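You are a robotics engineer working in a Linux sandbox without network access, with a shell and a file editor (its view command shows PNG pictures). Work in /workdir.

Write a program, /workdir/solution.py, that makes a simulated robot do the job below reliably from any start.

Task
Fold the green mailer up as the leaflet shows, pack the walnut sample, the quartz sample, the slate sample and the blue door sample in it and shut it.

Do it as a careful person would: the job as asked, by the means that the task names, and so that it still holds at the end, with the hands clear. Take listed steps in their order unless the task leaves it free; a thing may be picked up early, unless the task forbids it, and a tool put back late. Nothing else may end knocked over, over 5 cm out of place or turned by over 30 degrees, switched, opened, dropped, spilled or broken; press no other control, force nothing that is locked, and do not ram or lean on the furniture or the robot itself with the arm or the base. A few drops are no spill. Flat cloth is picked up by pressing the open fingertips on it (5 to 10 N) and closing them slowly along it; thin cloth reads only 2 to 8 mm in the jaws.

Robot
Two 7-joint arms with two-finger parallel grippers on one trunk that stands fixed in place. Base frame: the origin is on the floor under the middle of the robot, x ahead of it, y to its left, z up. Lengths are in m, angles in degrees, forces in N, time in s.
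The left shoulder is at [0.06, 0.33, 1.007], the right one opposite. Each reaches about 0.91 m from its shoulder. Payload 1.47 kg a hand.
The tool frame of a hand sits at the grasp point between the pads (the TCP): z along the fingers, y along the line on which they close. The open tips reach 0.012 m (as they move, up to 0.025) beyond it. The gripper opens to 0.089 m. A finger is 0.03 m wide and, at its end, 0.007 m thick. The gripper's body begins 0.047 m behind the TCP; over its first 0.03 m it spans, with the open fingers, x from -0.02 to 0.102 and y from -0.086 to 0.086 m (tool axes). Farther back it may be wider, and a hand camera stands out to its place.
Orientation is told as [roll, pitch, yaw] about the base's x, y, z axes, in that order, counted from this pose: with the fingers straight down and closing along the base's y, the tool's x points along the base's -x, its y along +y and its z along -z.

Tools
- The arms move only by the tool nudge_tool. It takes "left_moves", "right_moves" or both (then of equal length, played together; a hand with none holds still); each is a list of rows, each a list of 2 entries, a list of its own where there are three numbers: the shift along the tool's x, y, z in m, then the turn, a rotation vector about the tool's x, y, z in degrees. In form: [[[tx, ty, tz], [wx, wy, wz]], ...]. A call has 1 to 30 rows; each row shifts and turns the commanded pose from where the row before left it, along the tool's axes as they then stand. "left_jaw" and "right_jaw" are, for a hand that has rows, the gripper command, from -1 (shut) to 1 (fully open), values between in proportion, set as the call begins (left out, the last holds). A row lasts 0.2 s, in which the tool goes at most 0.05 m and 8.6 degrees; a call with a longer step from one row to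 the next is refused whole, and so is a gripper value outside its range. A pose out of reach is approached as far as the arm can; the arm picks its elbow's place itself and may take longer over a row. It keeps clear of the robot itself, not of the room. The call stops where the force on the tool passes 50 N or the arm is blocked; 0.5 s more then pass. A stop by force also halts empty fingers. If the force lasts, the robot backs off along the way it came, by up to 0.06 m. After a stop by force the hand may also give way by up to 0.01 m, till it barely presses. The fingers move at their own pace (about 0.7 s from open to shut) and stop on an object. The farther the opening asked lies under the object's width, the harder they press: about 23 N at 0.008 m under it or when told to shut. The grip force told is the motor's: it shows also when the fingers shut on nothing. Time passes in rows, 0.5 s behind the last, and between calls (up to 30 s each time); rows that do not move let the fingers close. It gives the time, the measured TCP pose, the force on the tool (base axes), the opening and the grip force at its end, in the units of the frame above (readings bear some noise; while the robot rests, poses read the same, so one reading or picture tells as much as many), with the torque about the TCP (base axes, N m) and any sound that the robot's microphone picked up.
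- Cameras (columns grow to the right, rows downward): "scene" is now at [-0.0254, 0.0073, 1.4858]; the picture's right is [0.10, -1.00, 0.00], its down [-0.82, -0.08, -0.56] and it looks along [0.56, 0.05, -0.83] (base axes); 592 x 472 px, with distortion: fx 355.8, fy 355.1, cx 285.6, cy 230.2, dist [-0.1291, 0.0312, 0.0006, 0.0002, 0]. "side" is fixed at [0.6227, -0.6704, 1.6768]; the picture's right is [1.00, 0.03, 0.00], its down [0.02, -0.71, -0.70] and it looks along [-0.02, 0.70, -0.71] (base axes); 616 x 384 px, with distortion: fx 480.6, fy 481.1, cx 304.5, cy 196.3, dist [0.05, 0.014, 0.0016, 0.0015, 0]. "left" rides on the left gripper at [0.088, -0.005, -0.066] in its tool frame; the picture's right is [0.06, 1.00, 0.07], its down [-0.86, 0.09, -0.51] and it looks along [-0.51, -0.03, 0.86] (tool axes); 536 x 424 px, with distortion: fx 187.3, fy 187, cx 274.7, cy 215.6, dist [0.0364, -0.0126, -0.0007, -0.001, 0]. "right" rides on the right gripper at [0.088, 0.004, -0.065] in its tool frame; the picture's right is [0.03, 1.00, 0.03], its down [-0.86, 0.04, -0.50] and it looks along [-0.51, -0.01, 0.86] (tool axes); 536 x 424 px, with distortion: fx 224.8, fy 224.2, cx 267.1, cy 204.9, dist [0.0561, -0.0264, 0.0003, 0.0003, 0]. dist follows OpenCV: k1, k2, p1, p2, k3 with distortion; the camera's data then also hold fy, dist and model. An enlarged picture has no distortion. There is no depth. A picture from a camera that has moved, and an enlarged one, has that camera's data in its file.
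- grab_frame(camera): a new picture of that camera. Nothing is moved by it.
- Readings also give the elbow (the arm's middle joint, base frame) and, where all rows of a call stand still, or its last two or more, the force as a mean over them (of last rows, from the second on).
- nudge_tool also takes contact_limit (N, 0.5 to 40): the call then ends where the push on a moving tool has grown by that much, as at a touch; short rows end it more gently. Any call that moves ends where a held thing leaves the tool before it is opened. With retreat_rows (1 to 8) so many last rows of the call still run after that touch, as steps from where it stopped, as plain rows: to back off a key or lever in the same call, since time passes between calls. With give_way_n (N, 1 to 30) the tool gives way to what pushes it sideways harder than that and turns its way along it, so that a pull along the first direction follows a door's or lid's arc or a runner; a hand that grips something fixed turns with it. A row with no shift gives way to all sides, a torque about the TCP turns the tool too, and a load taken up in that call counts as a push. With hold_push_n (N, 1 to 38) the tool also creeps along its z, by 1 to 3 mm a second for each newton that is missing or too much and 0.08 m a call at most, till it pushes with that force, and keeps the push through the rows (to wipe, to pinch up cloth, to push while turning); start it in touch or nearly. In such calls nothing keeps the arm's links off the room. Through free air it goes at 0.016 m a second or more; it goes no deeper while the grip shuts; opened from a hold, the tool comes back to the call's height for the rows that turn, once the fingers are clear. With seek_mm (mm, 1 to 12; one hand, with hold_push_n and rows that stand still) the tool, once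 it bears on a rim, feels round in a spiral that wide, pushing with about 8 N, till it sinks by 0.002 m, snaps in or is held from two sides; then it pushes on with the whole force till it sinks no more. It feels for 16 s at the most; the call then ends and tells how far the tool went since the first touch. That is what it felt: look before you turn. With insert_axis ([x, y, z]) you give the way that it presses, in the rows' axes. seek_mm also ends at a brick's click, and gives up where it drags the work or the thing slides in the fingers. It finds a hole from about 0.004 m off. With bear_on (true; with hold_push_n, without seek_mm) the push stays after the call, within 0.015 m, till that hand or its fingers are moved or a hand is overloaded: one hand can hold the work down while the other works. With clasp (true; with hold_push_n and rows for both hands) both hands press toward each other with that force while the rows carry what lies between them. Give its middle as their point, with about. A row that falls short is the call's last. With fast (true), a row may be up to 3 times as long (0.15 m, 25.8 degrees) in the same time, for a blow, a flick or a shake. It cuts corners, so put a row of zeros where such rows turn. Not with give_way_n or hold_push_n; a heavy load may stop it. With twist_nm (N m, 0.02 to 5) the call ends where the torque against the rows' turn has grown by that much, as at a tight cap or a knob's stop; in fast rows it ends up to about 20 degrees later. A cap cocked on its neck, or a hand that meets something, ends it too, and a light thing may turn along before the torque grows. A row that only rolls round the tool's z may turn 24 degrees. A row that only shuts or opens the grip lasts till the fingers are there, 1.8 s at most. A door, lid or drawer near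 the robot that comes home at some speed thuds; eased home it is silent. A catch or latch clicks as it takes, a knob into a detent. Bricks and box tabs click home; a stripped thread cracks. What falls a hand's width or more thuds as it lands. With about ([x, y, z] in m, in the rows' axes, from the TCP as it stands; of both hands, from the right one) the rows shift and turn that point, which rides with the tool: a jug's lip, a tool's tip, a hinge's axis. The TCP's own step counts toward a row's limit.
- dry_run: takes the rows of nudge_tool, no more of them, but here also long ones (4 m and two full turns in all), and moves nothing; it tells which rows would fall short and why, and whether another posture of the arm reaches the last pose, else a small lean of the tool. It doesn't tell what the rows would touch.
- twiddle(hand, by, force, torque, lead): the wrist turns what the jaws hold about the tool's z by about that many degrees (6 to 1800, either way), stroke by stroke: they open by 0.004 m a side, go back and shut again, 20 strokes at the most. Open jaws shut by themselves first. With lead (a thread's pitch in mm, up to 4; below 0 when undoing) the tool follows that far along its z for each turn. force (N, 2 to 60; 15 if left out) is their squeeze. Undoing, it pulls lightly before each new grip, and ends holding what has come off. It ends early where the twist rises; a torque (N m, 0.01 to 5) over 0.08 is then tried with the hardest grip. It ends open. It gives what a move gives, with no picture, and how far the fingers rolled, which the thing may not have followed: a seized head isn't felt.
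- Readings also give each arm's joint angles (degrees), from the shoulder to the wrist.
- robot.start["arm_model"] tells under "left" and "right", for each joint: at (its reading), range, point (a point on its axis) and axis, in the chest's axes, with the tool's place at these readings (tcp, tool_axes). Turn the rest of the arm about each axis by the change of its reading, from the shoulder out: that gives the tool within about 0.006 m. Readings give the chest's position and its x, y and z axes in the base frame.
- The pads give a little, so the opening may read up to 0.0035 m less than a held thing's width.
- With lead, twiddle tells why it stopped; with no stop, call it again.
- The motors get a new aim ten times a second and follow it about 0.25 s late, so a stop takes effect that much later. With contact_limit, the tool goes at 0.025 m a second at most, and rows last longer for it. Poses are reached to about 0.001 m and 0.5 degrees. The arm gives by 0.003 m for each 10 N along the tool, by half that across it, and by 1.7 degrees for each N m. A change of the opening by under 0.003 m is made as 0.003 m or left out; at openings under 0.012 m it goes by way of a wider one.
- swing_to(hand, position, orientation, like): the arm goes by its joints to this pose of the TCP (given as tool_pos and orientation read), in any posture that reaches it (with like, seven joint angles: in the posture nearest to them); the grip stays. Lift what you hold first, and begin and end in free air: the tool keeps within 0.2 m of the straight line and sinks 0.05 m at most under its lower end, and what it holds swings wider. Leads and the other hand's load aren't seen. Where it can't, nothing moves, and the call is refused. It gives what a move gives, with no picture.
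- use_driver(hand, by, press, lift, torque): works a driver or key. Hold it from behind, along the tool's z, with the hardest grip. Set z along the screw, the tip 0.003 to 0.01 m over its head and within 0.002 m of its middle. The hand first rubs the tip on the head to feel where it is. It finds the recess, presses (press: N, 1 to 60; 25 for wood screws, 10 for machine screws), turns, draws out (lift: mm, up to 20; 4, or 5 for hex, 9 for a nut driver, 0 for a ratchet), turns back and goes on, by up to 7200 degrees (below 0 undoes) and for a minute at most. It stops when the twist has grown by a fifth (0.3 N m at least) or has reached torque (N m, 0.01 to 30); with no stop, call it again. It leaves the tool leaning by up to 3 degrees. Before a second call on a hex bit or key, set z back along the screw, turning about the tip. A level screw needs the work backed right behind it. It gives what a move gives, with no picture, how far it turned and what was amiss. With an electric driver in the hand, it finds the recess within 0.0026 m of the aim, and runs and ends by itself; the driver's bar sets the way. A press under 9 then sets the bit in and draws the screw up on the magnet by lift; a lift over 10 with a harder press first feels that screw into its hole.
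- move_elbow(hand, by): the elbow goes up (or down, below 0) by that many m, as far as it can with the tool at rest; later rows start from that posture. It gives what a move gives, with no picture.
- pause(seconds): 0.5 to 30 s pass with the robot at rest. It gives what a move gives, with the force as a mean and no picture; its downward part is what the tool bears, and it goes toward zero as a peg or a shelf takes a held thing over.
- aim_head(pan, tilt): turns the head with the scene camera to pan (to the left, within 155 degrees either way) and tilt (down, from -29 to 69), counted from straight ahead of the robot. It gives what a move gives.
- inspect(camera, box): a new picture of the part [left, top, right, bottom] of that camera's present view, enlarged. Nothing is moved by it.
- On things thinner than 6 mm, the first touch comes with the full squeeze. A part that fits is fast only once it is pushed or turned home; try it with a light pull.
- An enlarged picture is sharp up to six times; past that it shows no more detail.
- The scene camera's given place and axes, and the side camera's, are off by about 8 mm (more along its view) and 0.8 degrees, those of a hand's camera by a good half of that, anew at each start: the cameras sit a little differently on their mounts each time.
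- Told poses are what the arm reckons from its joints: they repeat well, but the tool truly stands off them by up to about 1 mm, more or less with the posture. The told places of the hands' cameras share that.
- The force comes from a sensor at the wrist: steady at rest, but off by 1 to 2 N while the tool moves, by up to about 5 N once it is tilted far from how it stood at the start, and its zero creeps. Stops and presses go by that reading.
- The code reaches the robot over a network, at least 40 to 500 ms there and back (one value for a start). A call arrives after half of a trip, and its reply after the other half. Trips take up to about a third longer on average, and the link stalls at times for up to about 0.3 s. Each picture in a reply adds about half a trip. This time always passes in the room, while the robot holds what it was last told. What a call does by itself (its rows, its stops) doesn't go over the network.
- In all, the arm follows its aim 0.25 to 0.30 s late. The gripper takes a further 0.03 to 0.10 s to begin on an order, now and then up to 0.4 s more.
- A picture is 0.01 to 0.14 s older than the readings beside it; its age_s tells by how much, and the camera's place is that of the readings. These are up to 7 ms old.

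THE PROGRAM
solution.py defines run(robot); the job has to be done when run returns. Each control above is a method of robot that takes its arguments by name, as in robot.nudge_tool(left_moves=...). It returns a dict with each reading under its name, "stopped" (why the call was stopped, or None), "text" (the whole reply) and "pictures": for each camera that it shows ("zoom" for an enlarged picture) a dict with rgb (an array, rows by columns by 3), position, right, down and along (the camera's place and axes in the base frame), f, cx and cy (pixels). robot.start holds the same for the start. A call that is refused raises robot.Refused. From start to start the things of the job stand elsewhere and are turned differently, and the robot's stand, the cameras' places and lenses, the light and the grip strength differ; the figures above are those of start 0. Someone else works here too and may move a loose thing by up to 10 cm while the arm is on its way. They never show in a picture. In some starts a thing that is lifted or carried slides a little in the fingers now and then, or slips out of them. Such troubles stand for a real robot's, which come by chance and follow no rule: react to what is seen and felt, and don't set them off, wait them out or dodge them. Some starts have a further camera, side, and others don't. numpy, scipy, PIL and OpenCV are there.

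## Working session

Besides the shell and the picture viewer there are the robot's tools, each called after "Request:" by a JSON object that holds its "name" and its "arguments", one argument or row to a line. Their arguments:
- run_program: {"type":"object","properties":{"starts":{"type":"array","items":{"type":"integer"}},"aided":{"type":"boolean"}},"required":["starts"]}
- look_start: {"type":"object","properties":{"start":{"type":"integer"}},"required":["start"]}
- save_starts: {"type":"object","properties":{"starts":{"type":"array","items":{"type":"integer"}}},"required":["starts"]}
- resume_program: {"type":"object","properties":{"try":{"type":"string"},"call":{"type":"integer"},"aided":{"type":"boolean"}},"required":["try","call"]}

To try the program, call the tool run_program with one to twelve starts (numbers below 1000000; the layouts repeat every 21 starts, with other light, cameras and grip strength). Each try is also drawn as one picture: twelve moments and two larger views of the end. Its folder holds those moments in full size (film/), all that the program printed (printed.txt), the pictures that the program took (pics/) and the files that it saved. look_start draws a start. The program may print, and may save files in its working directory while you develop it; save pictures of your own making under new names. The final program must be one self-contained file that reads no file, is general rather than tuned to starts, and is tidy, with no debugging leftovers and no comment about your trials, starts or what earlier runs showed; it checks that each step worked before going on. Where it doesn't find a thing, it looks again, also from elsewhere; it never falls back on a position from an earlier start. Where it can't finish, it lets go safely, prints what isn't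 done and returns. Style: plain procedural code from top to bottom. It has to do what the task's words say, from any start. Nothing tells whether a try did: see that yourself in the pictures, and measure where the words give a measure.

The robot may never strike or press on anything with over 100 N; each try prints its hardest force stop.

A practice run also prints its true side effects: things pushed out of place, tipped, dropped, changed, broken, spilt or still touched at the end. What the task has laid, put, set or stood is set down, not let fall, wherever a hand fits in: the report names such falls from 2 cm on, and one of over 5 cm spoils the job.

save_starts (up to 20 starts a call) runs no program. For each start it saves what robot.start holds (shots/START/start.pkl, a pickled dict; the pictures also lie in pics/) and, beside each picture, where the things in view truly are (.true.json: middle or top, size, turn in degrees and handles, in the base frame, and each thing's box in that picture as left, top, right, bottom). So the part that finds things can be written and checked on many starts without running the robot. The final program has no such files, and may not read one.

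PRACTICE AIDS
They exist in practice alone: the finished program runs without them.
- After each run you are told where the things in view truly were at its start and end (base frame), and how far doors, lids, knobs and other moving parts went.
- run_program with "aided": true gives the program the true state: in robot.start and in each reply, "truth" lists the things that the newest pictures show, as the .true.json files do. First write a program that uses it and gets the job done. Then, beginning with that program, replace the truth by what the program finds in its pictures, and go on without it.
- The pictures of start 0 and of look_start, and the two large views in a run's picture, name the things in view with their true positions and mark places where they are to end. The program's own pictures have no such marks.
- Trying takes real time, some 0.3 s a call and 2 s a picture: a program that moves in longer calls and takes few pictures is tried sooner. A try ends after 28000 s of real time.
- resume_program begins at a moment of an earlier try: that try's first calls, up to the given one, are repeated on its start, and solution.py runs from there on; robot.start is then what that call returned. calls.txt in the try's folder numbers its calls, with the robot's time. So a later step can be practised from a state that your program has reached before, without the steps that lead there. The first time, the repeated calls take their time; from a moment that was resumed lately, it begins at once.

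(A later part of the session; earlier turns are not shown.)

```bash
cd /workdir && ls && cat rs fin && wc -l dev/* && cat dev/prep*
```

```text
__pycache__
dev
dev_046
dev_059
dev_061
dev_070
fin
final_083.py
last.sh
lg
mk.sh
mont.py
pics
rs
runs
shots
sm
solution.py
start0
sub.py
summ.py
#!/usr/bin/env python3
# rs N RUN [RUN..] -> solution.py for resumes at any "==" line of these runs, N steps on;  rs -> full run
import sys,os,glob
os.chdir('/workdir'); os.system('./mk.sh model see prep fold main drv')
if len(sys.argv)>1:
    T={}
    for r in sys.argv[2:]:
        for d in glob.glob(f'/workdir/runs/{r}*'):
            for l in open(d+'/log.txt'):
                if l.startswith('=='):
                    w=l.split(); T[float(w[-1])]=(f'{d}/{int(w[-2]):04d}_state.pkl',int(w[-2]),' '.join(w[1:-2]),int(sys.argv[1]))
    open('solution.py','a').write(f'RESUME = {T!r}\n')
#!/usr/bin/env python3
# fin: builds the final solution.py
import re,os,ast
os.chdir('/workdir')
src=open('dev/head.py').read()+''.join(open(f'dev/{n}.py').read() for n in 'core model see prep fold main'.split())
src='\n'.join(l for l in src.split('\n') if not re.match(r'\s*(note|log|keep|J)\(',l))
src=re.sub(r'\n{4,}','\n\n\n',src)
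open('solution.py','w').write(src)
tree=ast.parse(src)
import builtins,symtable
top=symtable.symtable(src,'s','exec'); defined={s.get_name() for s in top.get_symbols() if s.is_assigned() or s.is_imported()}
used=set()
def walk(t):
    for s in t.get_symbols():
        if s.is_referenced() and (s.is_global() or t is top): used.add(s.get_name())
    for c in t.get_children(): walk(c)
walk(top)
print('undefined',used-defined-set(dir(builtins)),'unused',defined-used)
for f in ast.walk(tree):
    if isinstance(f,ast.FunctionDef):
        st={n.id for n in ast.walk(f) if isinstance(n,ast.Name) and isinstance(n.ctx,ast.Store)}|{a.arg for a in f.args.args}
        ld={n.id for n in ast.walk(f) if isinstance(n,ast.Name) and isinstance(n.ctx,ast.Load)}
        if st-ld-{'_'}: print('unused local',f.name,st-ld-{'_'})
print(len(src.split('\n')),'lines; longest',max(map(len,src.split('\n'))))
    16 dev/cam.py
   134 dev/core.py
    76 dev/dbg.py
    17 dev/drv.py
    33 dev/e1.py
    14 dev/e2.py
    32 dev/e3.py
    18 dev/e4.py
    23 dev/e5.py
   532 dev/fold.py
    25 dev/geo.py
     6 dev/head.py
    19 dev/inject.py
    21 dev/inject2.py
   166 dev/job.py
   115 dev/lib0.py
    74 dev/main.py
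    74 dev/model.py
    35 dev/off.py
   488 dev/prep.py
    15 dev/rect.py
   325 dev/see.py
    13 dev/survey.py
    17 dev/t1.py
    29 dev/t2.py
    22 dev/t3.py
    14 dev/t4.py
    43 dev/x1.py
    17 dev/x10.py
    18 dev/x10e.py
    17 dev/x11.py
     5 dev/x12.py
     9 dev/x13.py
    10 dev/x14.py
     8 dev/x15.py
    37 dev/x16.py
    31 dev/x17.py
    27 dev/x2.py
    33 dev/x3.py
    22 dev/x4.py
    31 dev/x5.py
    55 dev/x6.py
    24 dev/x7.py
    27 dev/x8.py
    25 dev/x9.py
     5 dev/y1.py
    29 dev/z1.py
    17 dev/z2.py
     4 dev/z3.py
  2847 total


# ---------------------------------------------------------------- looking around

def shoulder(hand):
    return np.array([60.0, -330 * SIDE[hand], 1007])


def wrist_turn(hand, pose):
    """The bearing of a pose from the shoulder, and about how far the last joint is turned there; both count outward."""
    x, y, _ = pose[0] - shoulder(hand)
    bearing = -SIDE[hand] * np.degrees(np.arctan2(y, x))
    return bearing, wrap(-SIDE[hand] * np.degrees(np.arctan2(pose[1][0, 1], -pose[1][1, 1])) - bearing)


def stretch(hand, pose):
    """How far the wrist is from the shoulder at a pose."""
    along = pose[1][:, 2]
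    flange = pose[0] - 271 * along - shoulder(hand)
    return np.linalg.norm(flange - 76 * unit(flange - (flange @ along) * along))


def reachable(hand, pose):
    return 180 < stretch(hand, pose) < ARM and abs(wrist_turn(hand, pose)[1]) < 150


def reach(hand, pose):
    """Swings the arm to a pose in its elbow-up posture."""
    bearing, turn = wrist_turn(hand, pose)
    like = [-bearing, 10, 0, 115, 0, 55, turn]
    for _ in range(2):
        try:
            return swing(hand, pose, like)
        except G["robot"].Refused:
            point, axes = G["aim"][hand]
            move({hand: [(np.array([*point[:2], 1000]), axes), (shoulder(hand) + [380, -100 * SIDE[hand], 0], axes)]})
    raise Hindered("the arm finds no way")


def rest(*hands):
    for hand in hands:
        pose = shoulder(hand) + [280, -190 * SIDE[hand], -20], tool(-70 * SIDE[hand])
        if np.linalg.norm(G["aim"][hand][0] - pose[0]) > 5:
            reach(hand, pose)


def mailer_points():
    return np.vstack([placed(name, RIMS[name][0], G["folds"], G["origin"], G["yaw"]) for name in PANELS])


def turn_head(pan):
    if G.get("pan") != pan:
        G["pan"], G["reply"] = pan, G["robot"].aim_head(pan=pan, tilt=50)
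    return grab("scene")


def locate(*creases, height=False):
    """Measures where the mailer is and how far the named creases are folded."""
    expected, origin, yaw = dict(G["folds"]), G["origin"], G["yaw"]
    loose = [name for name in PANELS if name in creases or name in expected and name.split()[-1] in ("lid", "tuck", "wing")]
    guesses = [expected] + [{**expected, name: angle} for name in creases[:1] for angle in (0, 15, 30, 50, 90)]
    for pan, guess in [(None, expected)] + [(pan, guess) for pan in (0, 20, -20) for guess in guesses]:
        if pan is not None:
            G.update(folds=dict(guess), origin=origin, yaw=yaw)
            spot_mailer(turn_head(pan))
        pic = zoom("scene", mailer_points(), 40)
        fit_mailer([pic], height=height, reaches=(30, 24, 16, 12, 8, 4))
        for name in creases:
            scan_crease(pic, name)
        seen = fit_mailer([pic], loose, height=height, reaches=(8, 6, 4, 2, 2))
        note("locate", pic, seen, creases)
        if seen > (0.7 if pan is None else 0.58):
            return
    raise Unfinished("the mailer can't be made out")


def open_top(pic, points):
    """Whether points lie on the part of the table that a camera sees free of the leaflet, the tray and the hands."""
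    depth, left, _ = table_place(points).T
    behind, beside, _ = ((points - G["leaflet"][0]) @ rot(UP, G["leaflet"][1])).T
    free = (depth > 5) & (depth < 620) & (left > G["ends"][0]) & (left < G["ends"][1])
    free &= (behind < -10) | (abs(beside) > LEAFLET_WIDTH / 2 + 10 + 0.3 * behind)
    sight = (points - pic["place"]) / np.linalg.norm(points - pic["place"], axis=1)[:, None]
    for hand, (point, axes) in G["aim"].items():
        for back, radius in [(10, 25), (45, 40)] if hand == pic["name"] else [(60, 95), (160, 95), (260, 95)]:
            free &= np.linalg.norm(np.cross(sight, point - back * axes[:, 2] - pic["place"]), axis=1) > radius
    if "left outer" in G["folds"]:
        near = free & (np.linalg.norm(points - G["origin"], axis=1) < 200)
        free[near] = ~covered(pic, points[near], 5)
    return free


def best_block(pic, place, radius):
    """The sample near a place, lying flat or else on its edge. A camera that isn't calibrated may sit nearer or farther."""
    blocks = []
    for depth in (0,) if G["mount"][pic["name"]].any() else (-14, -7, 0, 7, 14):
        blocks += find_blocks(dict(pic, place=pic["place"] + depth * pic["axes"][:, 2]), place, radius, 1, 1)
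    if all(score <= CLEAR for score, _, _ in blocks):
        blocks += find_blocks(pic, place, radius, 1, 1, ON_EDGE)
    return max(blocks, key=lambda block: block[0])


def table_view(where):
    """A picture of the table from the head at a pan, or from a hand."""
    if where not in HANDS:
        return turn_head(where)
    reach(where, (np.array([600, -250 * SIDE[where], G["origin"][2] + 290]), tool(0, -20)))
    move({where: G["aim"][where]}, jaws={where: 0}, wait=2)
    return grab(where)


def find_samples(count, views=(0, 25, -25, *HANDS), least=CLEAR):
    """Up to so many samples on the table, each as the middle of its foot and the direction of its length."""
    samples = []
    for where in views:
        view = table_view(where)
        for _, place, _ in find_blocks(view, np.array([520, 0, G["origin"][2]]), 780, 10 / 3, count + 2, allowed=open_top):
            if len(samples) < count and all(np.linalg.norm(place - other) > 38 for other, _ in samples):
                pic = zoom(view["name"], place[None], 90)
                score, place, yaw = best_block(pic, place, 45)
                note("sample", pic, score, place, yaw)
                clear = score > (SURE if any(np.linalg.norm(place - other) < 30 for other in G["mirages"]) else least)
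                if clear and all(np.linalg.norm(place - other) > 38 for other, _ in samples) and open_top(pic, place[None])[0]:
                    samples.append((place, yaw))
        rest(*HANDS)
        if len(samples) == count:
            break
    if where:
        turn_head(0)
    return samples


def feel_table():
    """Finds the blank, and the table's height by touching it."""
    eye = turn_head(0)["place"]
    for _ in range(3):
        spot_mailer(turn_head(0))
        locate(height=True)
        middle = at(*MIDDLE, CARD, DOWN)[0]
        hand = "left" if middle[1] > 0 else "right"
        axes = upright(hand, middle)
        move({hand: (middle + 70 * UP, axes)}, jaws={hand: 0}, wait=2)
        move({hand: (middle - 70 * UP, axes)}, step=5, contact_limit=4)
        felt, z = G["reply"]["stopped"], measured(hand)[0][2] - lowest(axes) - CARD
        move({hand: shifted(hand, [0, 0, 120])})
        rest(hand)
        if felt:
            G["origin"] = eye + (G["origin"] - eye) * (z - eye[2]) / (G["origin"][2] - eye[2])
            return
    raise Unfinished("the table wasn't felt")


def calibrate(hands):
    """Finds how the head's camera and those of these hands sit on their mounts, from several views of the flat blank."""
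    for _ in range(3):
        pics, mounts = [], dict(G["mount"])
        for hand in hands:
            away = (at(*MIDDLE, 0, DOWN)[0] - shoulder(hand)) * [1, 1, 0] + [30, 0, 0]
            point = np.array([*(shoulder(hand) + unit(away) * min(np.linalg.norm(away), 620))[:2], G["origin"][2] + 270])
            for heading in (-80, 5, 90):
                move({hand: (point, tool(-SIDE[hand] * heading))}, jaws={hand: 89}, wait=3)
                pics.append(zoom(hand, mailer_points(), 30))
            rest(hand)
        spot_mailer(turn_head(0))
        pics.append(zoom("scene", mailer_points(), 40))
        fit_mailer(pics[-1:], reaches=(30, 24, 16, 12, 8))
        for pic in pics:
            balance(pic)
        fit_mailer(pics[:-1], reaches=(50, 40, 30, 24, 16))
        seen = fit_mailer(pics, cameras=("scene", *hands), reaches=(50, 40, 30, 24, 16, 12, 8, 4, 2, 2, 2))
        note("calibrate", pics, seen)
        if seen > 0.6:
            return pics
        G["mount"] = mounts
    raise Unfinished("the cameras don't agree on the blank")


def survey():
    """Finds the table's edge and ends, and the leaflet."""
    for pan in (0, 15, -15):
        pic = turn_head(pan)
        find_edge([pic], 240, 560, np.arange(-24, 24.1, 0.5), 420)
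        find_ends(pic)
        if find_leaflet(pic) > 0.12:
            note("table", pic, find_leaflet(pic))
            return
    raise Unfinished("the table and the leaflet can't be made out")


# ---------------------------------------------------------------- handling the samples

def upright(hand, point):
    """The most upright tool that reaches a point."""
    x, y, _ = point - shoulder(hand)
    choices = [tool(np.degrees(np.arctan2(y, x)), pitch) for pitch in (0, -15, -30, -45)]
    return next((axes for axes in choices if reachable(hand, (point, axes))), choices[-1])


def shortening(gap):
    """How far open fingertips stay behind shut ones."""
    return 54.3 - np.sqrt(55 ** 2 - (gap / 2 - 9) ** 2)


def grip_pose(place, axes, width):
    return place + (6 + 15 * abs(axes[2, 0])) * UP + shortening(width) * axes[:, 2], axes


def obstacles(samples):
    """Points on the leaflet, on the standing parts of the mailer and on the given samples."""
    left, up = (a.ravel() for a in np.meshgrid(np.linspace(-230, 230, 24), np.linspace(0, 360, 19)))
    foot, yaw = G["leaflet"]
    mailer = mailer_points()
    return np.vstack([leaflet_points(foot - rot(UP, yaw) @ [25, 0, 0], yaw, left, up), mailer[mailer[:, 2] > G["origin"][2] + 6]]
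                     + [grid(place + 16 * UP, turn, (30, 20), 10).reshape(-1, 3) for place, turn in samples])


def clashes(pose, width, points):
    """How many of the points the open hand would meet on its way down to a pose."""
    x, y, z = ((np.vstack([points, points - 25 * UP]) - pose[0]) @ pose[1]).T
    parts = (-19, 19, width / 2 + 26, -20, 60), (-24, 24, 94, 55, 110), (-70, 46, 62, 85, 330), (0, 122, 24, 75, 175)
    return sum(((x > a) & (x < b) & (abs(y) < half) & (-z > near) & (-z < far)).sum() for a, b, half, near, far in parts)


def hovering(hand, pose):
    """A pose within reach from which the hand's camera sees the place of a grip."""
    point, axes = pose
    point = point - 80 * axes[:, 2] + 40 * UP
    return point + unit((shoulder(hand) - point) * [1, 1, 0]) * 1.2 * max(0, stretch(hand, (point, axes)) - ARM + 10), axes


def grips(sample, hands, widths, pitches, points):
    """The ways to take a sample, best first: cost, hand, heading, pitch and the width between the pads."""
    (place, yaw), found = sample, []
    for hand in hands:
        for width in widths:
            for turn in (0, 180, 20, -20, 200, 160) if len(pitches) > 1 else (0, 180):
                for pitch in pitches:
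                    heading = yaw + turn + 90 * (width == SAMPLE[0])
                    pose = grip_pose(place, tool(heading, pitch), width)
                    if reachable(hand, pose):
                        cost = abs(pitch) + 0.1 * abs(wrist_turn(hand, pose)[1] + 30) + 0.15 * SIDE[hand] * place[1]
                        found.append((cost + 100 * (turn % 180 > 0) + 200 * clashes(pose, width, points), hand, heading, pitch, width))
    return sorted(found)


def pick(sample, hand, heading, pitch, width):
    """Looks at a sample from close by and closes the hand on it. Gives its place and the hand's heading, or None."""
    place, before = sample
    hover = hovering(hand, grip_pose(place, tool(heading, pitch), width))
    try:
        reach(hand, hover)
    except Hindered:
        return None
    move({hand: hover}, jaws={hand: 89}, wait=1)
    pic = zoom(hand, place[None], 90)
    score, place, yaw = best_block(pic, place, 45)
    note("sample", pic, score, place, yaw)
    heading += wrap(yaw - before, 180)
    point, axes = grip_pose(place, tool(heading, pitch), width)
    if score < CLEAR:
        G["mirages"].append(sample[0])
    if score < CLEAR or abs(wrist_turn(hand, (point, axes))[1]) > 165:
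        return None
    if not move({hand: (point + 22 * UP, axes)}, step=20, jaws={hand: width + 26}, wait=2):
        if not move({hand: (point, axes)}, step=5, contact_limit=5):
            move({hand: (point, axes)}, jaws={hand: width - 15})
            if abs(opening(hand) - width + 1) < 4:
                return place, heading
    move({hand: G["aim"][hand]}, jaws={hand: width + 26})
    move({hand: [shifted(hand, [0, 0, 25]), hover]}, step=20)
    return None


def lower(hand, pose):
    """Lowers the held sample from over a pose until it stands. Gives how far above the pose that is."""
    move({hand: (pose[0] - 5 * UP, pose[1])}, step=2.5, contact_limit=3)
    return measured(hand)[0][2] - pose[0][2]


def release(hand, gap):
    move({hand: G["aim"][hand]}, jaws={hand: gap})
    move({hand: shifted(hand, [0, 0, 20])}, step=7)


def route(hand, start, heading, end, pitch, width, points):
    """Poses that carry a sample low over the table from one place to another, clear of these points and of the edge."""
    def pose(place):
        turn = wrist_turn(hand, (place, DOWN))[0] - wrist_turn(hand, (start, DOWN))[0]
        return grip_pose(place + CARRY * UP, tool(heading - SIDE[hand] * turn, pitch), width)

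    def cost(via):
        way = np.vstack([np.linspace(start, via, 8), np.linspace(via, end, 8)])
        length = np.linalg.norm(via - start) + np.linalg.norm(via - end)
        hits = sum(clashes(pose(place), width + 20, points) for place in way) + 20 * (not reachable(hand, pose(via)))
        return length + 100 * hits + 20 * max(0, 110 - table_place(via)[0])

    via = min(grid((start + end) / 2, 0, (200, 200), 50).reshape(-1, 3), key=cost)
    return [pose(place) for place in (start, via, end)]


def lay_down(hand, heading, place, pitch, width, way):
    """Carries the held sample along a way and puts it on the table."""
    down = grip_pose(place, tool(heading, pitch), width)
    if not move({hand: way + [(down[0] + CARRY * UP, down[1]), (down[0] + 8 * UP, down[1])]}, step=30, wait=1):
        lower(hand, down)
    release(hand, width + 22)
    move({hand: shifted(hand, 10 * UP - 80 * G["aim"][hand][1][:, 2])})


def in_the_way(points):
    """How far samples at these points would reach into the room that sliding, turning and folding the blank take."""
    start, spot = at(*MIDDLE, 0, DOWN)[0], turning_spot()
    depth = 310 - np.linalg.norm(points - spot, axis=1)
    for share in np.linspace(0.1, 1, 10):
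        u, v, _ = ((points - G["origin"] - share * (spot - start)) @ rot(UP, G["yaw"])).T
        for half, front, back in ((222, -53, 53), (140, -109, 200), (81, 0, 261)):
            depth = np.maximum(depth, 35 + 30 * share - np.hypot(np.maximum(abs(u) - half, 0), v - np.clip(v, front, back)))
    ahead, aside, _ = (points - folding_spot()).T
    return np.max([depth, np.minimum(450 - abs(aside), 80 - abs(ahead + 10)), np.minimum(190 - abs(aside), 330 - ahead)], axis=0)


def parking(sample, grip, others):
    """The nearest place and heading at which a gripped sample is out of the way and can later be taken for packing."""
    (place, yaw), (_, hand, heading, pitch, width) = sample, grip
    spots = on_table(np.arange(110, 480, 15.0), np.arange(G["ends"][0] + 70, G["ends"][1] - 70, 15)[:, None]).reshape(-1, 3)
    points = obstacles(others)
    crowding = np.maximum(0, 85 - np.linalg.norm(spots[:, None] - points, axis=2).min(1))
    cost = np.linalg.norm(spots - place, axis=1) + 0.5 * np.linalg.norm(spots - folding_spot(), axis=1)
    cost += 20 * (np.maximum(0, in_the_way(spots) + 20) + crowding) + 2000 * (abs(spots[:, 1]) > 1.05 * spots[:, 0])
    for spot in spots[cost.argsort()]:
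        for turn in (0, 40, -40):
            pose = grip_pose(spot, tool(heading + turn, pitch), width)
            if reachable(hand, pose) and not clashes(pose, width, points) and packable((spot + [25, 0, 0], yaw + turn), points):
                return spot, heading + turn
    raise Unfinished("there is no room to put a sample aside")


def packable(sample, points):
    hand = "left" if sample[0][1] > folding_spot()[1] else "right"
    return all(any(grip[0] < 150 for grip in grips(sample, [hand], SAMPLE[:1], [pitch], points)) for pitch in (0, 18))


def put_aside(sample, others, attempt):
    choices = grips(sample, HANDS, SAMPLE[:2], (0, -15, -30, -45), obstacles(others))
    if not choices:
        raise Unfinished("a sample is out of reach")
    choices = [grip for grip in choices if grip[0] < choices[0][0] + 60]
    _, hand, heading, pitch, width = grip = choices[attempt % len(choices)]
    spot, last = parking(sample, grip, others)
    note("park", sample[0], grip, spot, last)
    taken = pick(sample, hand, heading, pitch, width)
    if taken:
        lay_down(hand, last, spot, pitch, width, route(hand, *taken, spot, pitch, width, obstacles(others))[:-1])
    rest(hand)
    return bool(taken)


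def clear_table():
    """Puts aside each sample that lies in the way of the blank."""
    misses = 0
    for _ in range(16):
        samples = G["samples"] = find_samples(4)
        depth = in_the_way(np.array([place for place, _ in samples]).reshape(-1, 3))
        if not (depth > 0).any():
            return
        first = max(np.flatnonzero(depth > 0), key=lambda i: abs(samples[i][0][1]))
        misses = 0 if put_aside(samples.pop(first), samples, misses // 2) else misses + 1
    raise Unfinished("a sample stays in the way of the blank")


# ---------------------------------------------------------------- bringing the blank to the table's edge

def work_line():
    return np.clip(0.3 * np.mean(G["ends"]), -50, 50)


def turning_spot():
    return on_table(145, work_line() - 110 * sin(G["square"]))


def folding_spot():
    return np.array([np.clip(G["edge"] + 150, 520, 575), work_line(), G["origin"][2]])


def corner_pose(hand, corner, middle, yaw, z=0.0, heading=90):
    """A fingertip on the table in a corner of a blank that lies so. Far out, it leans toward the shoulder."""
    turn = rot(UP, yaw)
    point = middle + turn @ [corner[0] - MIDDLE[0], corner[1] - MIDDLE[1], z]
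    away = (point - shoulder(hand)) * [1, 1, 0]
    lean = np.interp(np.linalg.norm(away), [660, 780], [0, 22]) * (unit(away) @ turn[:, 0])
    return point + 5 * abs(sin(lean)) * UP, turn @ rot([0, 1, 0], -lean) @ tool(heading)


def cage_room(cage, middle, yaw, points, overhang):
    """The least room that the fingertips in a cage have: to the table's edge, the arms' reach, each other and the points."""
    poses = [corner_pose(hand, corner, middle, yaw) for hand, corner in zip(HANDS, cage)]
    return min(min(table_place(pose[0])[0] + overhang, ARM - stretch(hand, pose), np.linalg.norm(points - pose[0], axis=1).min() - 30,
                   (poses[0][0] - poses[1][0])[1] - 170) for hand, pose in zip(HANDS, poses))


def next_stroke(goal, points):
    """The cage to use now and the pose to bring the blank to with it, on the best way to a goal. None if no cage fits."""
    here = at(*MIDDLE, 0, DOWN)[0], G["yaw"]
    places = grid(turning_spot(), G["square"], (50, 25), 25)[:, ::2].reshape(-1, 3)
    poses = [here, goal] + [(place, G["yaw"] + turn) for turn in range(0, 360, 10) for place in places]
    room = np.array([[cage_room(cage, *pose, points, 60 if i < 2 else -15) for i, pose in enumerate(poses)] for cage in CAGES])
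    if room[:, 0].max() < 0:
        return None
    tight = np.exp(-np.maximum(room, -100) / 10) + 20 * (room < 0)
    tight += [max(0, 250 - np.linalg.norm(points - place, axis=1).min()) / 20 + np.linalg.norm(place - goal[0]) / 1000 for place, _ in poses]
    to_go = np.where(np.arange(len(poses)) == 1, 0, np.inf)
    for _ in range(6):
        to_go = np.minimum(to_go, (tight + 1 + (tight + to_go).min(1, keepdims=True)).min(0))
    to_go[0] = np.inf
    if not in_middle():
        to_go[:2] = to_go[2 + len(places):] = np.inf
    cage, pose = np.unravel_index((tight[:, :1] + tight + to_go).argmin(), tight.shape)
    note("stroke", int(cage), poses[pose][0], float(poses[pose][1]), room[cage, [0, pose]], float(to_go[pose]))
    return CAGES[cage], *poses[pose]


def slide(cage, middle, yaw):
    """Sets the two fingertips in a cage and slides the blank to a pose."""
    start, turn, paths = at(*MIDDLE, 0, DOWN)[0], wrap(yaw - G["yaw"]), {}
    beyond = middle + 5 * unit(middle - start)
    for hand, corner in zip(HANDS, cage):
        halfway = corner_pose(hand, corner, (start + middle) / 2, G["yaw"] + turn / 2)
        heading = 90 if abs(wrist_turn(hand, halfway)[1]) < 90 else -90
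        low = -2.5 if table_place(at(*corner, 0, DOWN)[0])[0] > -5 else 1
        keys = [(0, 75), (0, 8)] + [(share, low) for share in np.linspace(0, 1, 3 + int(abs(turn) / 4))] + [(1, 10), (1, 75)]
        paths[hand] = [corner_pose(hand, corner, start + share * (beyond - start), G["yaw"] + share * turn, z, heading) for share, z in keys]
        reach(hand, paths[hand][0])
    for part, step, care in ((slice(1, 2), 18, {}), (slice(2, 3), 4, {}), (slice(3, -2), 15, {"contact_limit": 18})):
        if move({h: paths[h][part] for h in HANDS}, step=step, jaws=SHUT, wait=1, **care):
            break
        note("cage", *HANDS)
    move({h: [shifted(h, [0, 0, 10]), shifted(h, [0, 0, 75])] for h in HANDS})
    G["origin"], G["yaw"] = middle - rot(UP, yaw) @ [*MIDDLE, 0], wrap(yaw)


def drag():
    """Presses one fingertip on the blank and draws it part of the way to the turning spot."""
    start = at(*MIDDLE, CARD, DOWN)[0]
    way = (turning_spot() - start) * [1, 1, 0]
    way *= min(1, 90 / np.linalg.norm(way))
    point = min((at(0, v, CARD, DOWN)[0] - 0.2 * way for v in (0, 160)), key=lambda p: np.linalg.norm(p - turning_spot()))
    hand = "left" if point[1] > 0 else "right"
    axes = upright(hand, point)
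    point += lowest(axes) * UP
    reach(hand, (point + 75 * UP, axes))
    if not move({hand: [(point + z * UP, axes) for z in (50, 30, 15, 6, 0, -4, -4)]}, jaws={hand: 0}):
        move({hand: (point + way - 4 * UP, axes)}, step=20)
    move({hand: [shifted(hand, [0, 0, 10]), shifted(hand, [0, 0, 75])]})
    G["origin"] = G["origin"] + 0.7 * way


def in_middle():
    return np.linalg.norm(at(*MIDDLE, 0, DOWN)[0] - turning_spot()) < 85


def bring_to_edge():
    """Turns the blank square to the table, with its front wall over the edge."""
    for _ in range(12):
        goal = on_table(56 + MIDDLE[1], table_place(turning_spot())[1]), G["square"] - 90
        short, aside, _ = table_place(goal[0]) - table_place(at(*MIDDLE, 0, DOWN)[0])
        if abs(wrap(goal[1] - G["yaw"])) < 3.5 and abs(short) < 6 and abs(aside) < 20:
            return
        stroke = next_stroke(goal, obstacles(G["samples"]))
        if stroke:
            slide(*stroke)
        else:
            drag()
        rest(*HANDS)
        locate()
    raise Unfinished("the blank doesn't come to the table's edge")


def lay_out():
    """Finds everything, clears the room that the work needs and brings the blank to the table's edge."""
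    rest(*HANDS)
    feel_table()
    calibrate(["left" if G["origin"][1] > 0 else "right"])
    survey()
    clear_table()
    locate()
    bring_to_edge()
    find_edge(calibrate(HANDS)[:-1], G["edge"] - 30, G["edge"] + 30, G["square"] + np.arange(-3, 3.1, 0.5), 420)
    log("edge", G["edge"], G["square"])
```

```bash
cd /workdir && cat dev/head.py dev/core.py dev/main.py && sed -n '/packing/,/closing/p' dev/fold.py | head -260
```

```text
"""Folds the green mailer, packs the four samples in it and shuts it.

Lengths are in mm, angles in degrees. A pose is the point of the shut fingertips and the tool's axes.
The mailer's frame has its origin on the table under the middle of its floor: u to the right, v toward the lid, z up.
The card springs back, so each crease is folded well beyond square and held there.
"""
import cv2
import numpy as np
from scipy import ndimage
from scipy.spatial.transform import Rotation

HANDS = ("left", "right")
SIDE = {"left": -1, "right": 1}
OTHER = {"left": "right", "right": "left"}
SHUT = dict.fromkeys(HANDS, 0)
DOWN = np.diag([-1.0, 1.0, -1.0])
UP = np.array([0.0, 0.0, 1.0])
TIP = 24.5
G = {}


class Unfinished(Exception):
    """The job can't go on."""


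class Hindered(Exception):
    """A step met something unplanned and has to begin again."""


def unit(a):
    a = np.asarray(a, float)
    return a / np.linalg.norm(a)


def rot(axis, degrees):
    x, y, z = unit(axis)
    k = np.array([[0, -z, y], [z, 0, -x], [-y, x, 0]])
    a = np.radians(degrees)
    return np.eye(3) + np.sin(a) * k + (1 - np.cos(a)) * k @ k


def sin(degrees):
    return np.sin(np.radians(degrees))


def cos(degrees):
    return np.cos(np.radians(degrees))


def wrap(degrees, period=360):
    return (degrees + period / 2) % period - period / 2


def tool(heading, pitch=0.0, roll=0.0):
    """Fingers down, camera toward heading; the body leans toward the camera by pitch and to its left by roll."""
    return rot(UP, heading) @ rot([0, 1, 0], pitch) @ rot([1, 0, 0], -roll) @ np.diag([1.0, -1.0, -1.0])


def at(u, v, z, axes):
    """A fingertip pose given in the mailer's frame."""
    turn = rot(UP, G["yaw"])
    return G["origin"] + turn @ np.array([u, v, z], float), turn @ axes


def local(point):
    return rot(UP, -G["yaw"]) @ (point - G["origin"])


def measured(hand):
    axes = Rotation.from_euler("xyz", G["reply"][hand + "_orientation"], degrees=True).as_matrix() @ DOWN
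    return 1000 * np.array(G["reply"][hand + "_tool_pos"]) + TIP * axes[:, 2], axes


def force(hand):
    return np.array(G["reply"][hand + "_ft_force"], float)


def shifted(hand, by):
    point, axes = G["aim"][hand]
    return point + np.asarray(by, float), axes


def move(paths, step=35.0, turn=8.0, jaws=None, wait=0, **options):
    """Takes each hand's fingertip through its list of poses. True if the move was stopped."""
    paths = {h: p if isinstance(p, list) else [p] for h, p in paths.items()}
    poses = {h: [G["aim"][h]] for h in paths}
    for i in range(max(len(p) for p in paths.values())):
        legs = {}
        for h, path in paths.items():
            (a, first), (b, last) = poses[h][-1], path[min(i, len(path) - 1)]
            legs[h] = a, first, b - a, Rotation.from_matrix(first.T @ last).as_rotvec()
        rows = max(max(np.linalg.norm(d) / step, np.degrees(np.linalg.norm(w)) / turn) for _, _, d, w in legs.values())
        rows = max(1, int(np.ceil(rows - 1e-6)))
        for h, (a, first, d, w) in legs.items():
            poses[h] += [(a + d * k / rows, first @ Rotation.from_rotvec(w * k / rows).as_matrix()) for k in range(1, rows + 1)]
    for h in poses:
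        poses[h] += poses[h][-1:] * wait
    for begin in range(0, len(poses[h]) - 1, 30):
        args = dict(options)
        for h in poses:
            part = [(p - TIP * axes[:, 2], axes) for p, axes in poses[h][begin:begin + 31]]
            args[h + "_moves"] = [[(ra.T @ (b - a) / 1000).tolist(), Rotation.from_matrix(ra.T @ rb).as_rotvec(degrees=True).tolist()]
                                  for (a, ra), (b, rb) in zip(part, part[1:])]
            if jaws and h in jaws:
                args[h + "_jaw"] = float(np.clip(jaws[h] / 44.4 - 1, -1, 1))
            G["aim"][h] = poses[h][begin:begin + 31][-1]
        G["reply"] = G["robot"].nudge_tool(**args)
        G["click"] |= "heard: click" in G["reply"]["text"]
        if G["reply"]["stopped"] or "out of reach" in G["reply"]["text"]:
            G["aim"] = {h: measured(h) for h in HANDS}
            return True
    return False


def go(paths, **options):
    """A move that nothing should stop."""
    if move(paths, **options):
        raise Hindered(G["reply"]["stopped"] or "a pose is out of reach")


def opening(hand):
    return 1000 * G["reply"][hand + "_width"]


def pause(seconds):
    G["reply"] = G["robot"].pause(seconds=seconds)


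def swing(hand, pose, like):
    point, axes = pose
    G["reply"] = G["robot"].swing_to(hand=hand, position=((point - TIP * axes[:, 2]) / 1000).tolist(), like=[float(q) for q in like],
                                     orientation=Rotation.from_matrix(axes @ DOWN).as_euler("xyz", degrees=True).tolist())
    G["aim"][hand] = measured(hand) if G["reply"]["stopped"] else pose


def begin(robot):
    G.clear()
    G.update(robot=robot, reply=robot.start, lens={}, gains={}, folds={}, click=False, mirages=[], holder=None, origin=np.array([550.0, 0.0, 740.0]), yaw=-90.0)
    G["mount"] = {name: np.zeros(6) for name in ("scene", *HANDS)}
    G["aim"] = {h: measured(h) for h in HANDS}


# ---------------------------------------------------------------- the job

def back_off():
    """Sets down a held sample, lets go and takes both hands up and out of the way, the one that holds the mailer last."""
    for hand in sorted(HANDS, key=lambda h: h == G["holder"]):
        if opening(hand) > 10 and G["reply"][hand + "_grasp_force"] > 8:
            move({hand: shifted(hand, [0, 0, -100])}, step=4, contact_limit=3)
        point, axes = measured(hand)
        move({hand: (point, axes)}, jaws={hand: opening(hand) + 18 * (opening(hand) > 1)}, wait=3)
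        if point[2] < G["origin"][2] + 220:
            out = point - 70 * axes[:, 2] + 10 * UP
            move({hand: (out, axes)}, step=10)
            move({hand: (np.array([out[0] - 30, out[1], G["origin"][2] + 260]), axes)}, step=20)
    rest(*HANDS)


def untangle():
    """Brings an arm whose elbow or wrist has wandered back to its usual posture."""
    for hand in HANDS:
        joints = np.abs(G["reply"][hand + "_joint angles"])
        if joints[2] > 70 or joints[4] > 100:
            log("untangle")
            reach(hand, aside(hand))


def work(what, creases, step, *args):
    """Does a step again and again until its check holds. After a hindrance, the named creases are measured anew."""
    for _ in range(5):
        try:
            log("==", what, G["robot"].n, G["reply"]["time_s"]); keep("state", [])
            untangle()
            if front_stands() and not at_spot():
                bring_to_spot()
            if step(*args):
                return
        except Hindered:
            log("HINDERED", traceback.format_exc().split("\n")[-2])
            back_off()
            locate(*creases)
    raise Unfinished("could not " + what)


STEPS = [("raise the back wall", ["back"], start_back),
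         ("fold the front wall", ["front"], fold_front),
         ("fold the back wall", ["back"], finish_back),
         ("fold the left ears", ["back"], fold_ears, "left"),
         ("fold the right ears", ["back"], fold_ears, "right"),
         ("lock the right side", ["right outer"], roll_side, "right"),
         ("lock the left side", ["left outer"], roll_side, "left"),
         ("pack the samples", [], pack),
         ("fold the tuck", ["tuck"], crease_tuck),
         ("fold the left wing", ["left wing"], crease_wing, "left"),
         ("fold the right wing", ["right wing"], crease_wing, "right"),
         ("shut the lid", ["lid"], shut_lid)]


def run(robot):
    begin(robot)
    to_do = list(STEPS)
    try:
        lay_out()
        while to_do:
            work(*to_do[0])
            to_do.pop(0)
        print("The mailer is folded, packed and shut.")
    except (Unfinished, Hindered, robot.Refused) as trouble:
        log(traceback.format_exc())
        print(f"Stopped: {trouble}. Not done: {', '.join(step[0] for step in to_do)}.")
    try:
        back_off()
    except (Hindered, robot.Refused) as trouble:
        print(f"The hands have let go, but aren't back at rest: {trouble}.")
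# ---------------------------------------------------------------- packing

def look_inside(hand):
    """The samples seen in the tray, each as its place in the mailer's frame and points on its top."""
    reach(hand, at(-SIDE[hand] * 10, -25, 245, sided(hand, 0)))
    go({hand: G["aim"][hand]}, jaws={hand: 89}, wait=1)
    pic = zoom(hand, grid(G["origin"], G["yaw"], (100, 50), 50).reshape(-1, 3), 30)
    blocks, packed = [], []
    for size, z, trust in ((SAMPLE, CARD, 1), (SAMPLE, CARD + SAMPLE[2], 0.96), (ON_EDGE, CARD, 0.7)):
        blocks += [(trust * score, place, yaw, size) for score, place, yaw in find_blocks(pic, G["origin"] + z * UP, 85, 1, 4, size, in_tray)]
    for score, place, yaw, size in sorted(blocks, key=lambda block: -block[0]):
        if score > CLEAR and all(np.linalg.norm((local(place) - other)[:2]) > 30 for other, _ in packed):
            packed.append((local(place), grid(local(place) + size[2] * UP, yaw - G["yaw"], (size[0] / 2, size[1] / 2), 2).reshape(-1, 3)))
    keep("inside", [pic]); log("inside", [(round(b[0], 2), fmt(local(b[1])), b[3][2]) for b in sorted(blocks, key=lambda b: -b[0])[:6]], len(packed))
    upper = [place for place, _ in packed if place[2] > 10]
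    return packed + [(place, top) for place, top in G["packed"] if place[2] < 10 and any(np.linalg.norm((place - other)[:2]) <= 30 for other in upper)]


def in_tray(_, points):
    u, v, _ = ((points - G["origin"]) @ rot(UP, G["yaw"])).T
    return (abs(u) < 84) & (abs(v) < 44)


def free_slot(packed):
    """Where the next sample goes: on the floor if there is room for it and the fingers, else on another sample."""
    tops = np.vstack([top for _, top in packed] + [np.zeros((0, 3))])
    for v in (26, -20, -23):
        for u in (35, -35, 37, -37):
            along, across, _ = abs(tops - [u, v, 0]).T
            if not ((along < 37) & (across < 22)).any():
                return np.array([u, v, CARD])
    piles = [(tops[(abs(tops - place)[:, :2] < [30, 19]).all(1), 2].max(), np.hypot(*place[:2]), *place[:2]) for place, _ in packed]
    z, _, u, v = min(piles)
    return np.array([np.clip(u, -42, 42), np.clip(v, -10, 24), z])


def fetch(sample, others, slot, attempt):
    """Carries a sample low over the table to the tray's side and over its wall to a slot. Gives the hand, if it was taken."""
    hand = "left" if sample[0][1] > folding_spot()[1] else "right"
    s, width, pitch = SIDE[hand], SAMPLE[0], 18 * (slot[1] > -15)
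    choices = [grip for grip in grips(sample, [hand], [width], [pitch], obstacles(others)) if grip[0] < 150]
    if not choices or attempt % 3 == 2:
        put_aside(sample, others, attempt // 3)
        return None
    taken = pick(sample, hand, choices[0][2], pitch, width)
    if not taken:
        rest(hand)
        return None
    side = at(s * 325, 0, 0, DOWN)[0]
    way = route(hand, *taken, side, pitch, width, obstacles(others))
    (bearing, first), (_, last) = wrist_turn(hand, way[-1]), wrist_turn(hand, (side, tool(G["yaw"] + 270)))
    headings = -s * (bearing + np.linspace(first, max(wrap(last + 90) - 90, -160), 4))
    if move({hand: way + [grip_pose(side + CARRY * UP, tool(heading, pitch), width) for heading in headings]}):
        move({hand: shifted(hand, [0, 0, 100])})
        rest(hand)
        return None
    locate()
    keys = (s * 250, -10, CARRY), (s * 175, -18, 30), (s * 165, -18, 86), (slot[0], -18, 86), (slot[0], slot[1] - 2, 68), (*slot[:2], slot[2] + 40), slot
    way = [grip_pose(at(*key, DOWN)[0], tool(G["yaw"] + 270, pitch), width) for key in keys]
    if not move({hand: way[:-1]}, wait=1):
        height = lower(hand, way[-1])
        note("down", hand)
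        if height > 22 and opening(hand) > width - 5:
            lay_down(hand, headings[-1], side, pitch, width, way[-2::-1])
            return hand
        release(hand, width + 4)
    u, v, z = local(G["aim"][hand][0])
    clear = min(v, -22) if abs(u) < 260 else v
    go({hand: [(at(*key, DOWN)[0], G["aim"][hand][1]) for key in ((u, v, max(z + 10, 75)), (u, clear, 110), (u, clear - 20, 260))]})
    return hand


def pull_inward(hand, place, top):
    """Draws a sample that lies where the tuck or a wing has to go away from the wall. False if there was no need."""
    shift = np.array([max(0, -78 - top[:, 0].min()) - max(0, top[:, 0].max() - 78), max(0, -40 - top[:, 1].min()), 0])
    if abs(shift).max() < 5:
        return False
    axes = tool(270, 18 * (place[1] > -15))
    spot = np.array([np.clip(place[0], -65, 65), np.clip(place[1], -30, 28), top[0, 2] + lowest(axes)])
    reach(hand, at(0, -40, 260, axes))
    go({hand: [at(spot[0], -22, 110, axes), at(*spot[:2], 75, axes), at(*spot + 15 * UP, axes)]}, jaws={hand: 0}, wait=1)
    if move({hand: at(*spot - 8 * UP, axes)}, step=4, contact_limit=3):
        go({hand: [shifted(hand, [0, 0, -3]), shifted(hand, rot(UP, G["yaw"]) @ (1.4 * shift) - 3 * UP)]}, step=5, wait=1)
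    go({hand: [shifted(hand, [0, 0, 50]), at(spot[0], -22, 110, axes), at(0, -40, 260, axes)]})
    return True


def tidy_tray(hand):
    """Looks into the tray and draws the samples in it clear of the walls."""
    for _ in range(4):
        rest(hand)
        locate()
        G["packed"] = look_inside(hand)
        if not any(pull_inward(hand, *block) for block in G["packed"]):
            break
    rest(hand)


def pack():
    """Fetches samples until four are in the tray."""
    misses = 0
    rest(*HANDS)
    if "packed" in G:
        tidy_tray("right")
    G.setdefault("packed", [])
    for _ in range(12):
        samples = find_samples(4 - len(G["packed"])) if len(G["packed"]) < 4 else find_samples(1, (0, 25, -25), SURE)
        if not samples or not at_spot():
            break
        first = np.argmin([np.linalg.norm(place - G["origin"]) for place, _ in samples])
        hand = fetch(samples.pop(first), samples, free_slot(G["packed"]), misses)
        misses = 0 if hand else misses + 1
        if hand:
            tidy_tray(hand)
    return len(G["packed"]) >= 4 and not samples


# ---------------------------------------------------------------- shutting

def crease_tuck():
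    """Takes the tuck by its side edge and turns it far over."""
    def pinch(angle, out=0.0):
        turn, shift = panel_pose("tuck", {**G["folds"], "tuck": angle})
        axes = rot([1, 0, 0], angle) @ sided("left", 70)
        return at(*(turn @ [-66, 236, CARD / 2] + shift - out * axes[:, 2]), axes)

    first = G["folds"].get("tuck", 0)
    pinch_front("right", 30, 10)
    go({"right": steady("right", 30, 10, press=7), "left": [at(-260, 0, 200, sided("left", 40)), pinch(first, 110), pinch(first)]}, jaws={"left": 44})
    go({"left": pinch(first)}, jaws={"left": 0})
    note("tuck", "left")
    if opening("left") < 1.5:
        raise Hindered("the tuck isn't between the pads")
    go({"left": [pinch(a) for a in np.linspace(first, 120, 21)]}, wait=12)
    note("T120", *HANDS); J("left")
    go({"left": [pinch(a) for a in range(114, 65, -8)]})
    go({"left": pinch(66)}, jaws={"left": 30})
    move({"left": pinch(66, 110)})
    go({"left": [pinch(66, 120), pinch(33, 120), pinch(0, 120)]})
    leave_front("right", 30, 10)
    G["folds"]["tuck"] = 66
    locate("lid", "tuck")
    return G["folds"]["tuck"] > 50


def crease_wing(hand):
    """Sweeps a wing far in, so that it springs back to square."""
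    s, holder, wing = SIDE[hand], OTHER[hand], hand + " wing"
    pinch_front(holder, 30, 10)
    go({holder: steady(holder, 30, 10, press=7),
        hand: [at(s * 230, 0, 150, sided(hand, 60)), at(s * 190, 90, 120, sided(hand, 70)), behind_wing(hand, 0, 25)]}, jaws={hand: 0})
    go({hand: [behind_wing(hand, a) for a in range(0, 151, 15)] + [behind_wing(hand, 150, 0, 86)]}, step=10, wait=35)
    note(wing, *HANDS)
    go({hand: [behind_wing(hand, a) for a in (130, 110, 90, 70)] + [at(s * 190, 10, 120, sided(hand, 70)), aside(hand)]}, step=20)
    leave_front(holder, 30, 10)
    G["folds"][wing] = 86
    locate("lid", "tuck", wing)
    return G["folds"][wing] > 77


def view_lid(hand):
    """Measures how far the lid is shut. The head can't tell half shut from shut, so a hand looks from the side."""
    go({hand: at(SIDE[hand] * 210, 0, 100, sided(hand, 30))}, jaws={hand: 89}, wait=10)
    note("check", hand)
    locate("lid")
    pic = zoom(hand, mailer_points(), 30)
    scan_crease(pic, "lid")
    note("locate", pic, 1.0, ["lid"])


def shut_lid():
    """Sets the half-open hand astride the lid's corner, steers the tuck inside the front wall and presses the lid home."""
    hand, gap = "right" if G["origin"][1] < 0 else "left", 45

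    def outside(name, v, lid, tuck):
        turn, shift = panel_pose(name, {"back": 90, "lid": lid, "tuck": tuck})
        return turn @ [0, v, 0] + shift

    def tips(point, side, lean):
        axes = sided(hand, 0, lean)
        return at(*(point + side * gap / 2 * np.array([0, cos(lean), sin(lean)]) + shortening(gap) * axes[:, 2]), axes)

    def astride(lid, tuck, rise=0.0):
        near = outside("tuck", 241.2, lid, tuck)
        far = min((outside("lid", v, lid, tuck) for v in np.arange(130, 195, 0.25)), key=lambda p: abs(np.linalg.norm(p - near) - gap))
        return tips(near + rise * UP, 1, max(np.degrees(np.arctan2(far[2] - near[2], far[1] - near[1])), -10, -0.4 * lid))

    folding = (0, 70), (3, 90), (10, 100), (18, 105), (26, 108), (33, 111), (40, 114), (47, 116), (54, 117), (59, 118), (64, 115)
    closing = (70, 14), (77, 9), (84, 3), (90, -2), (93, -2)
```

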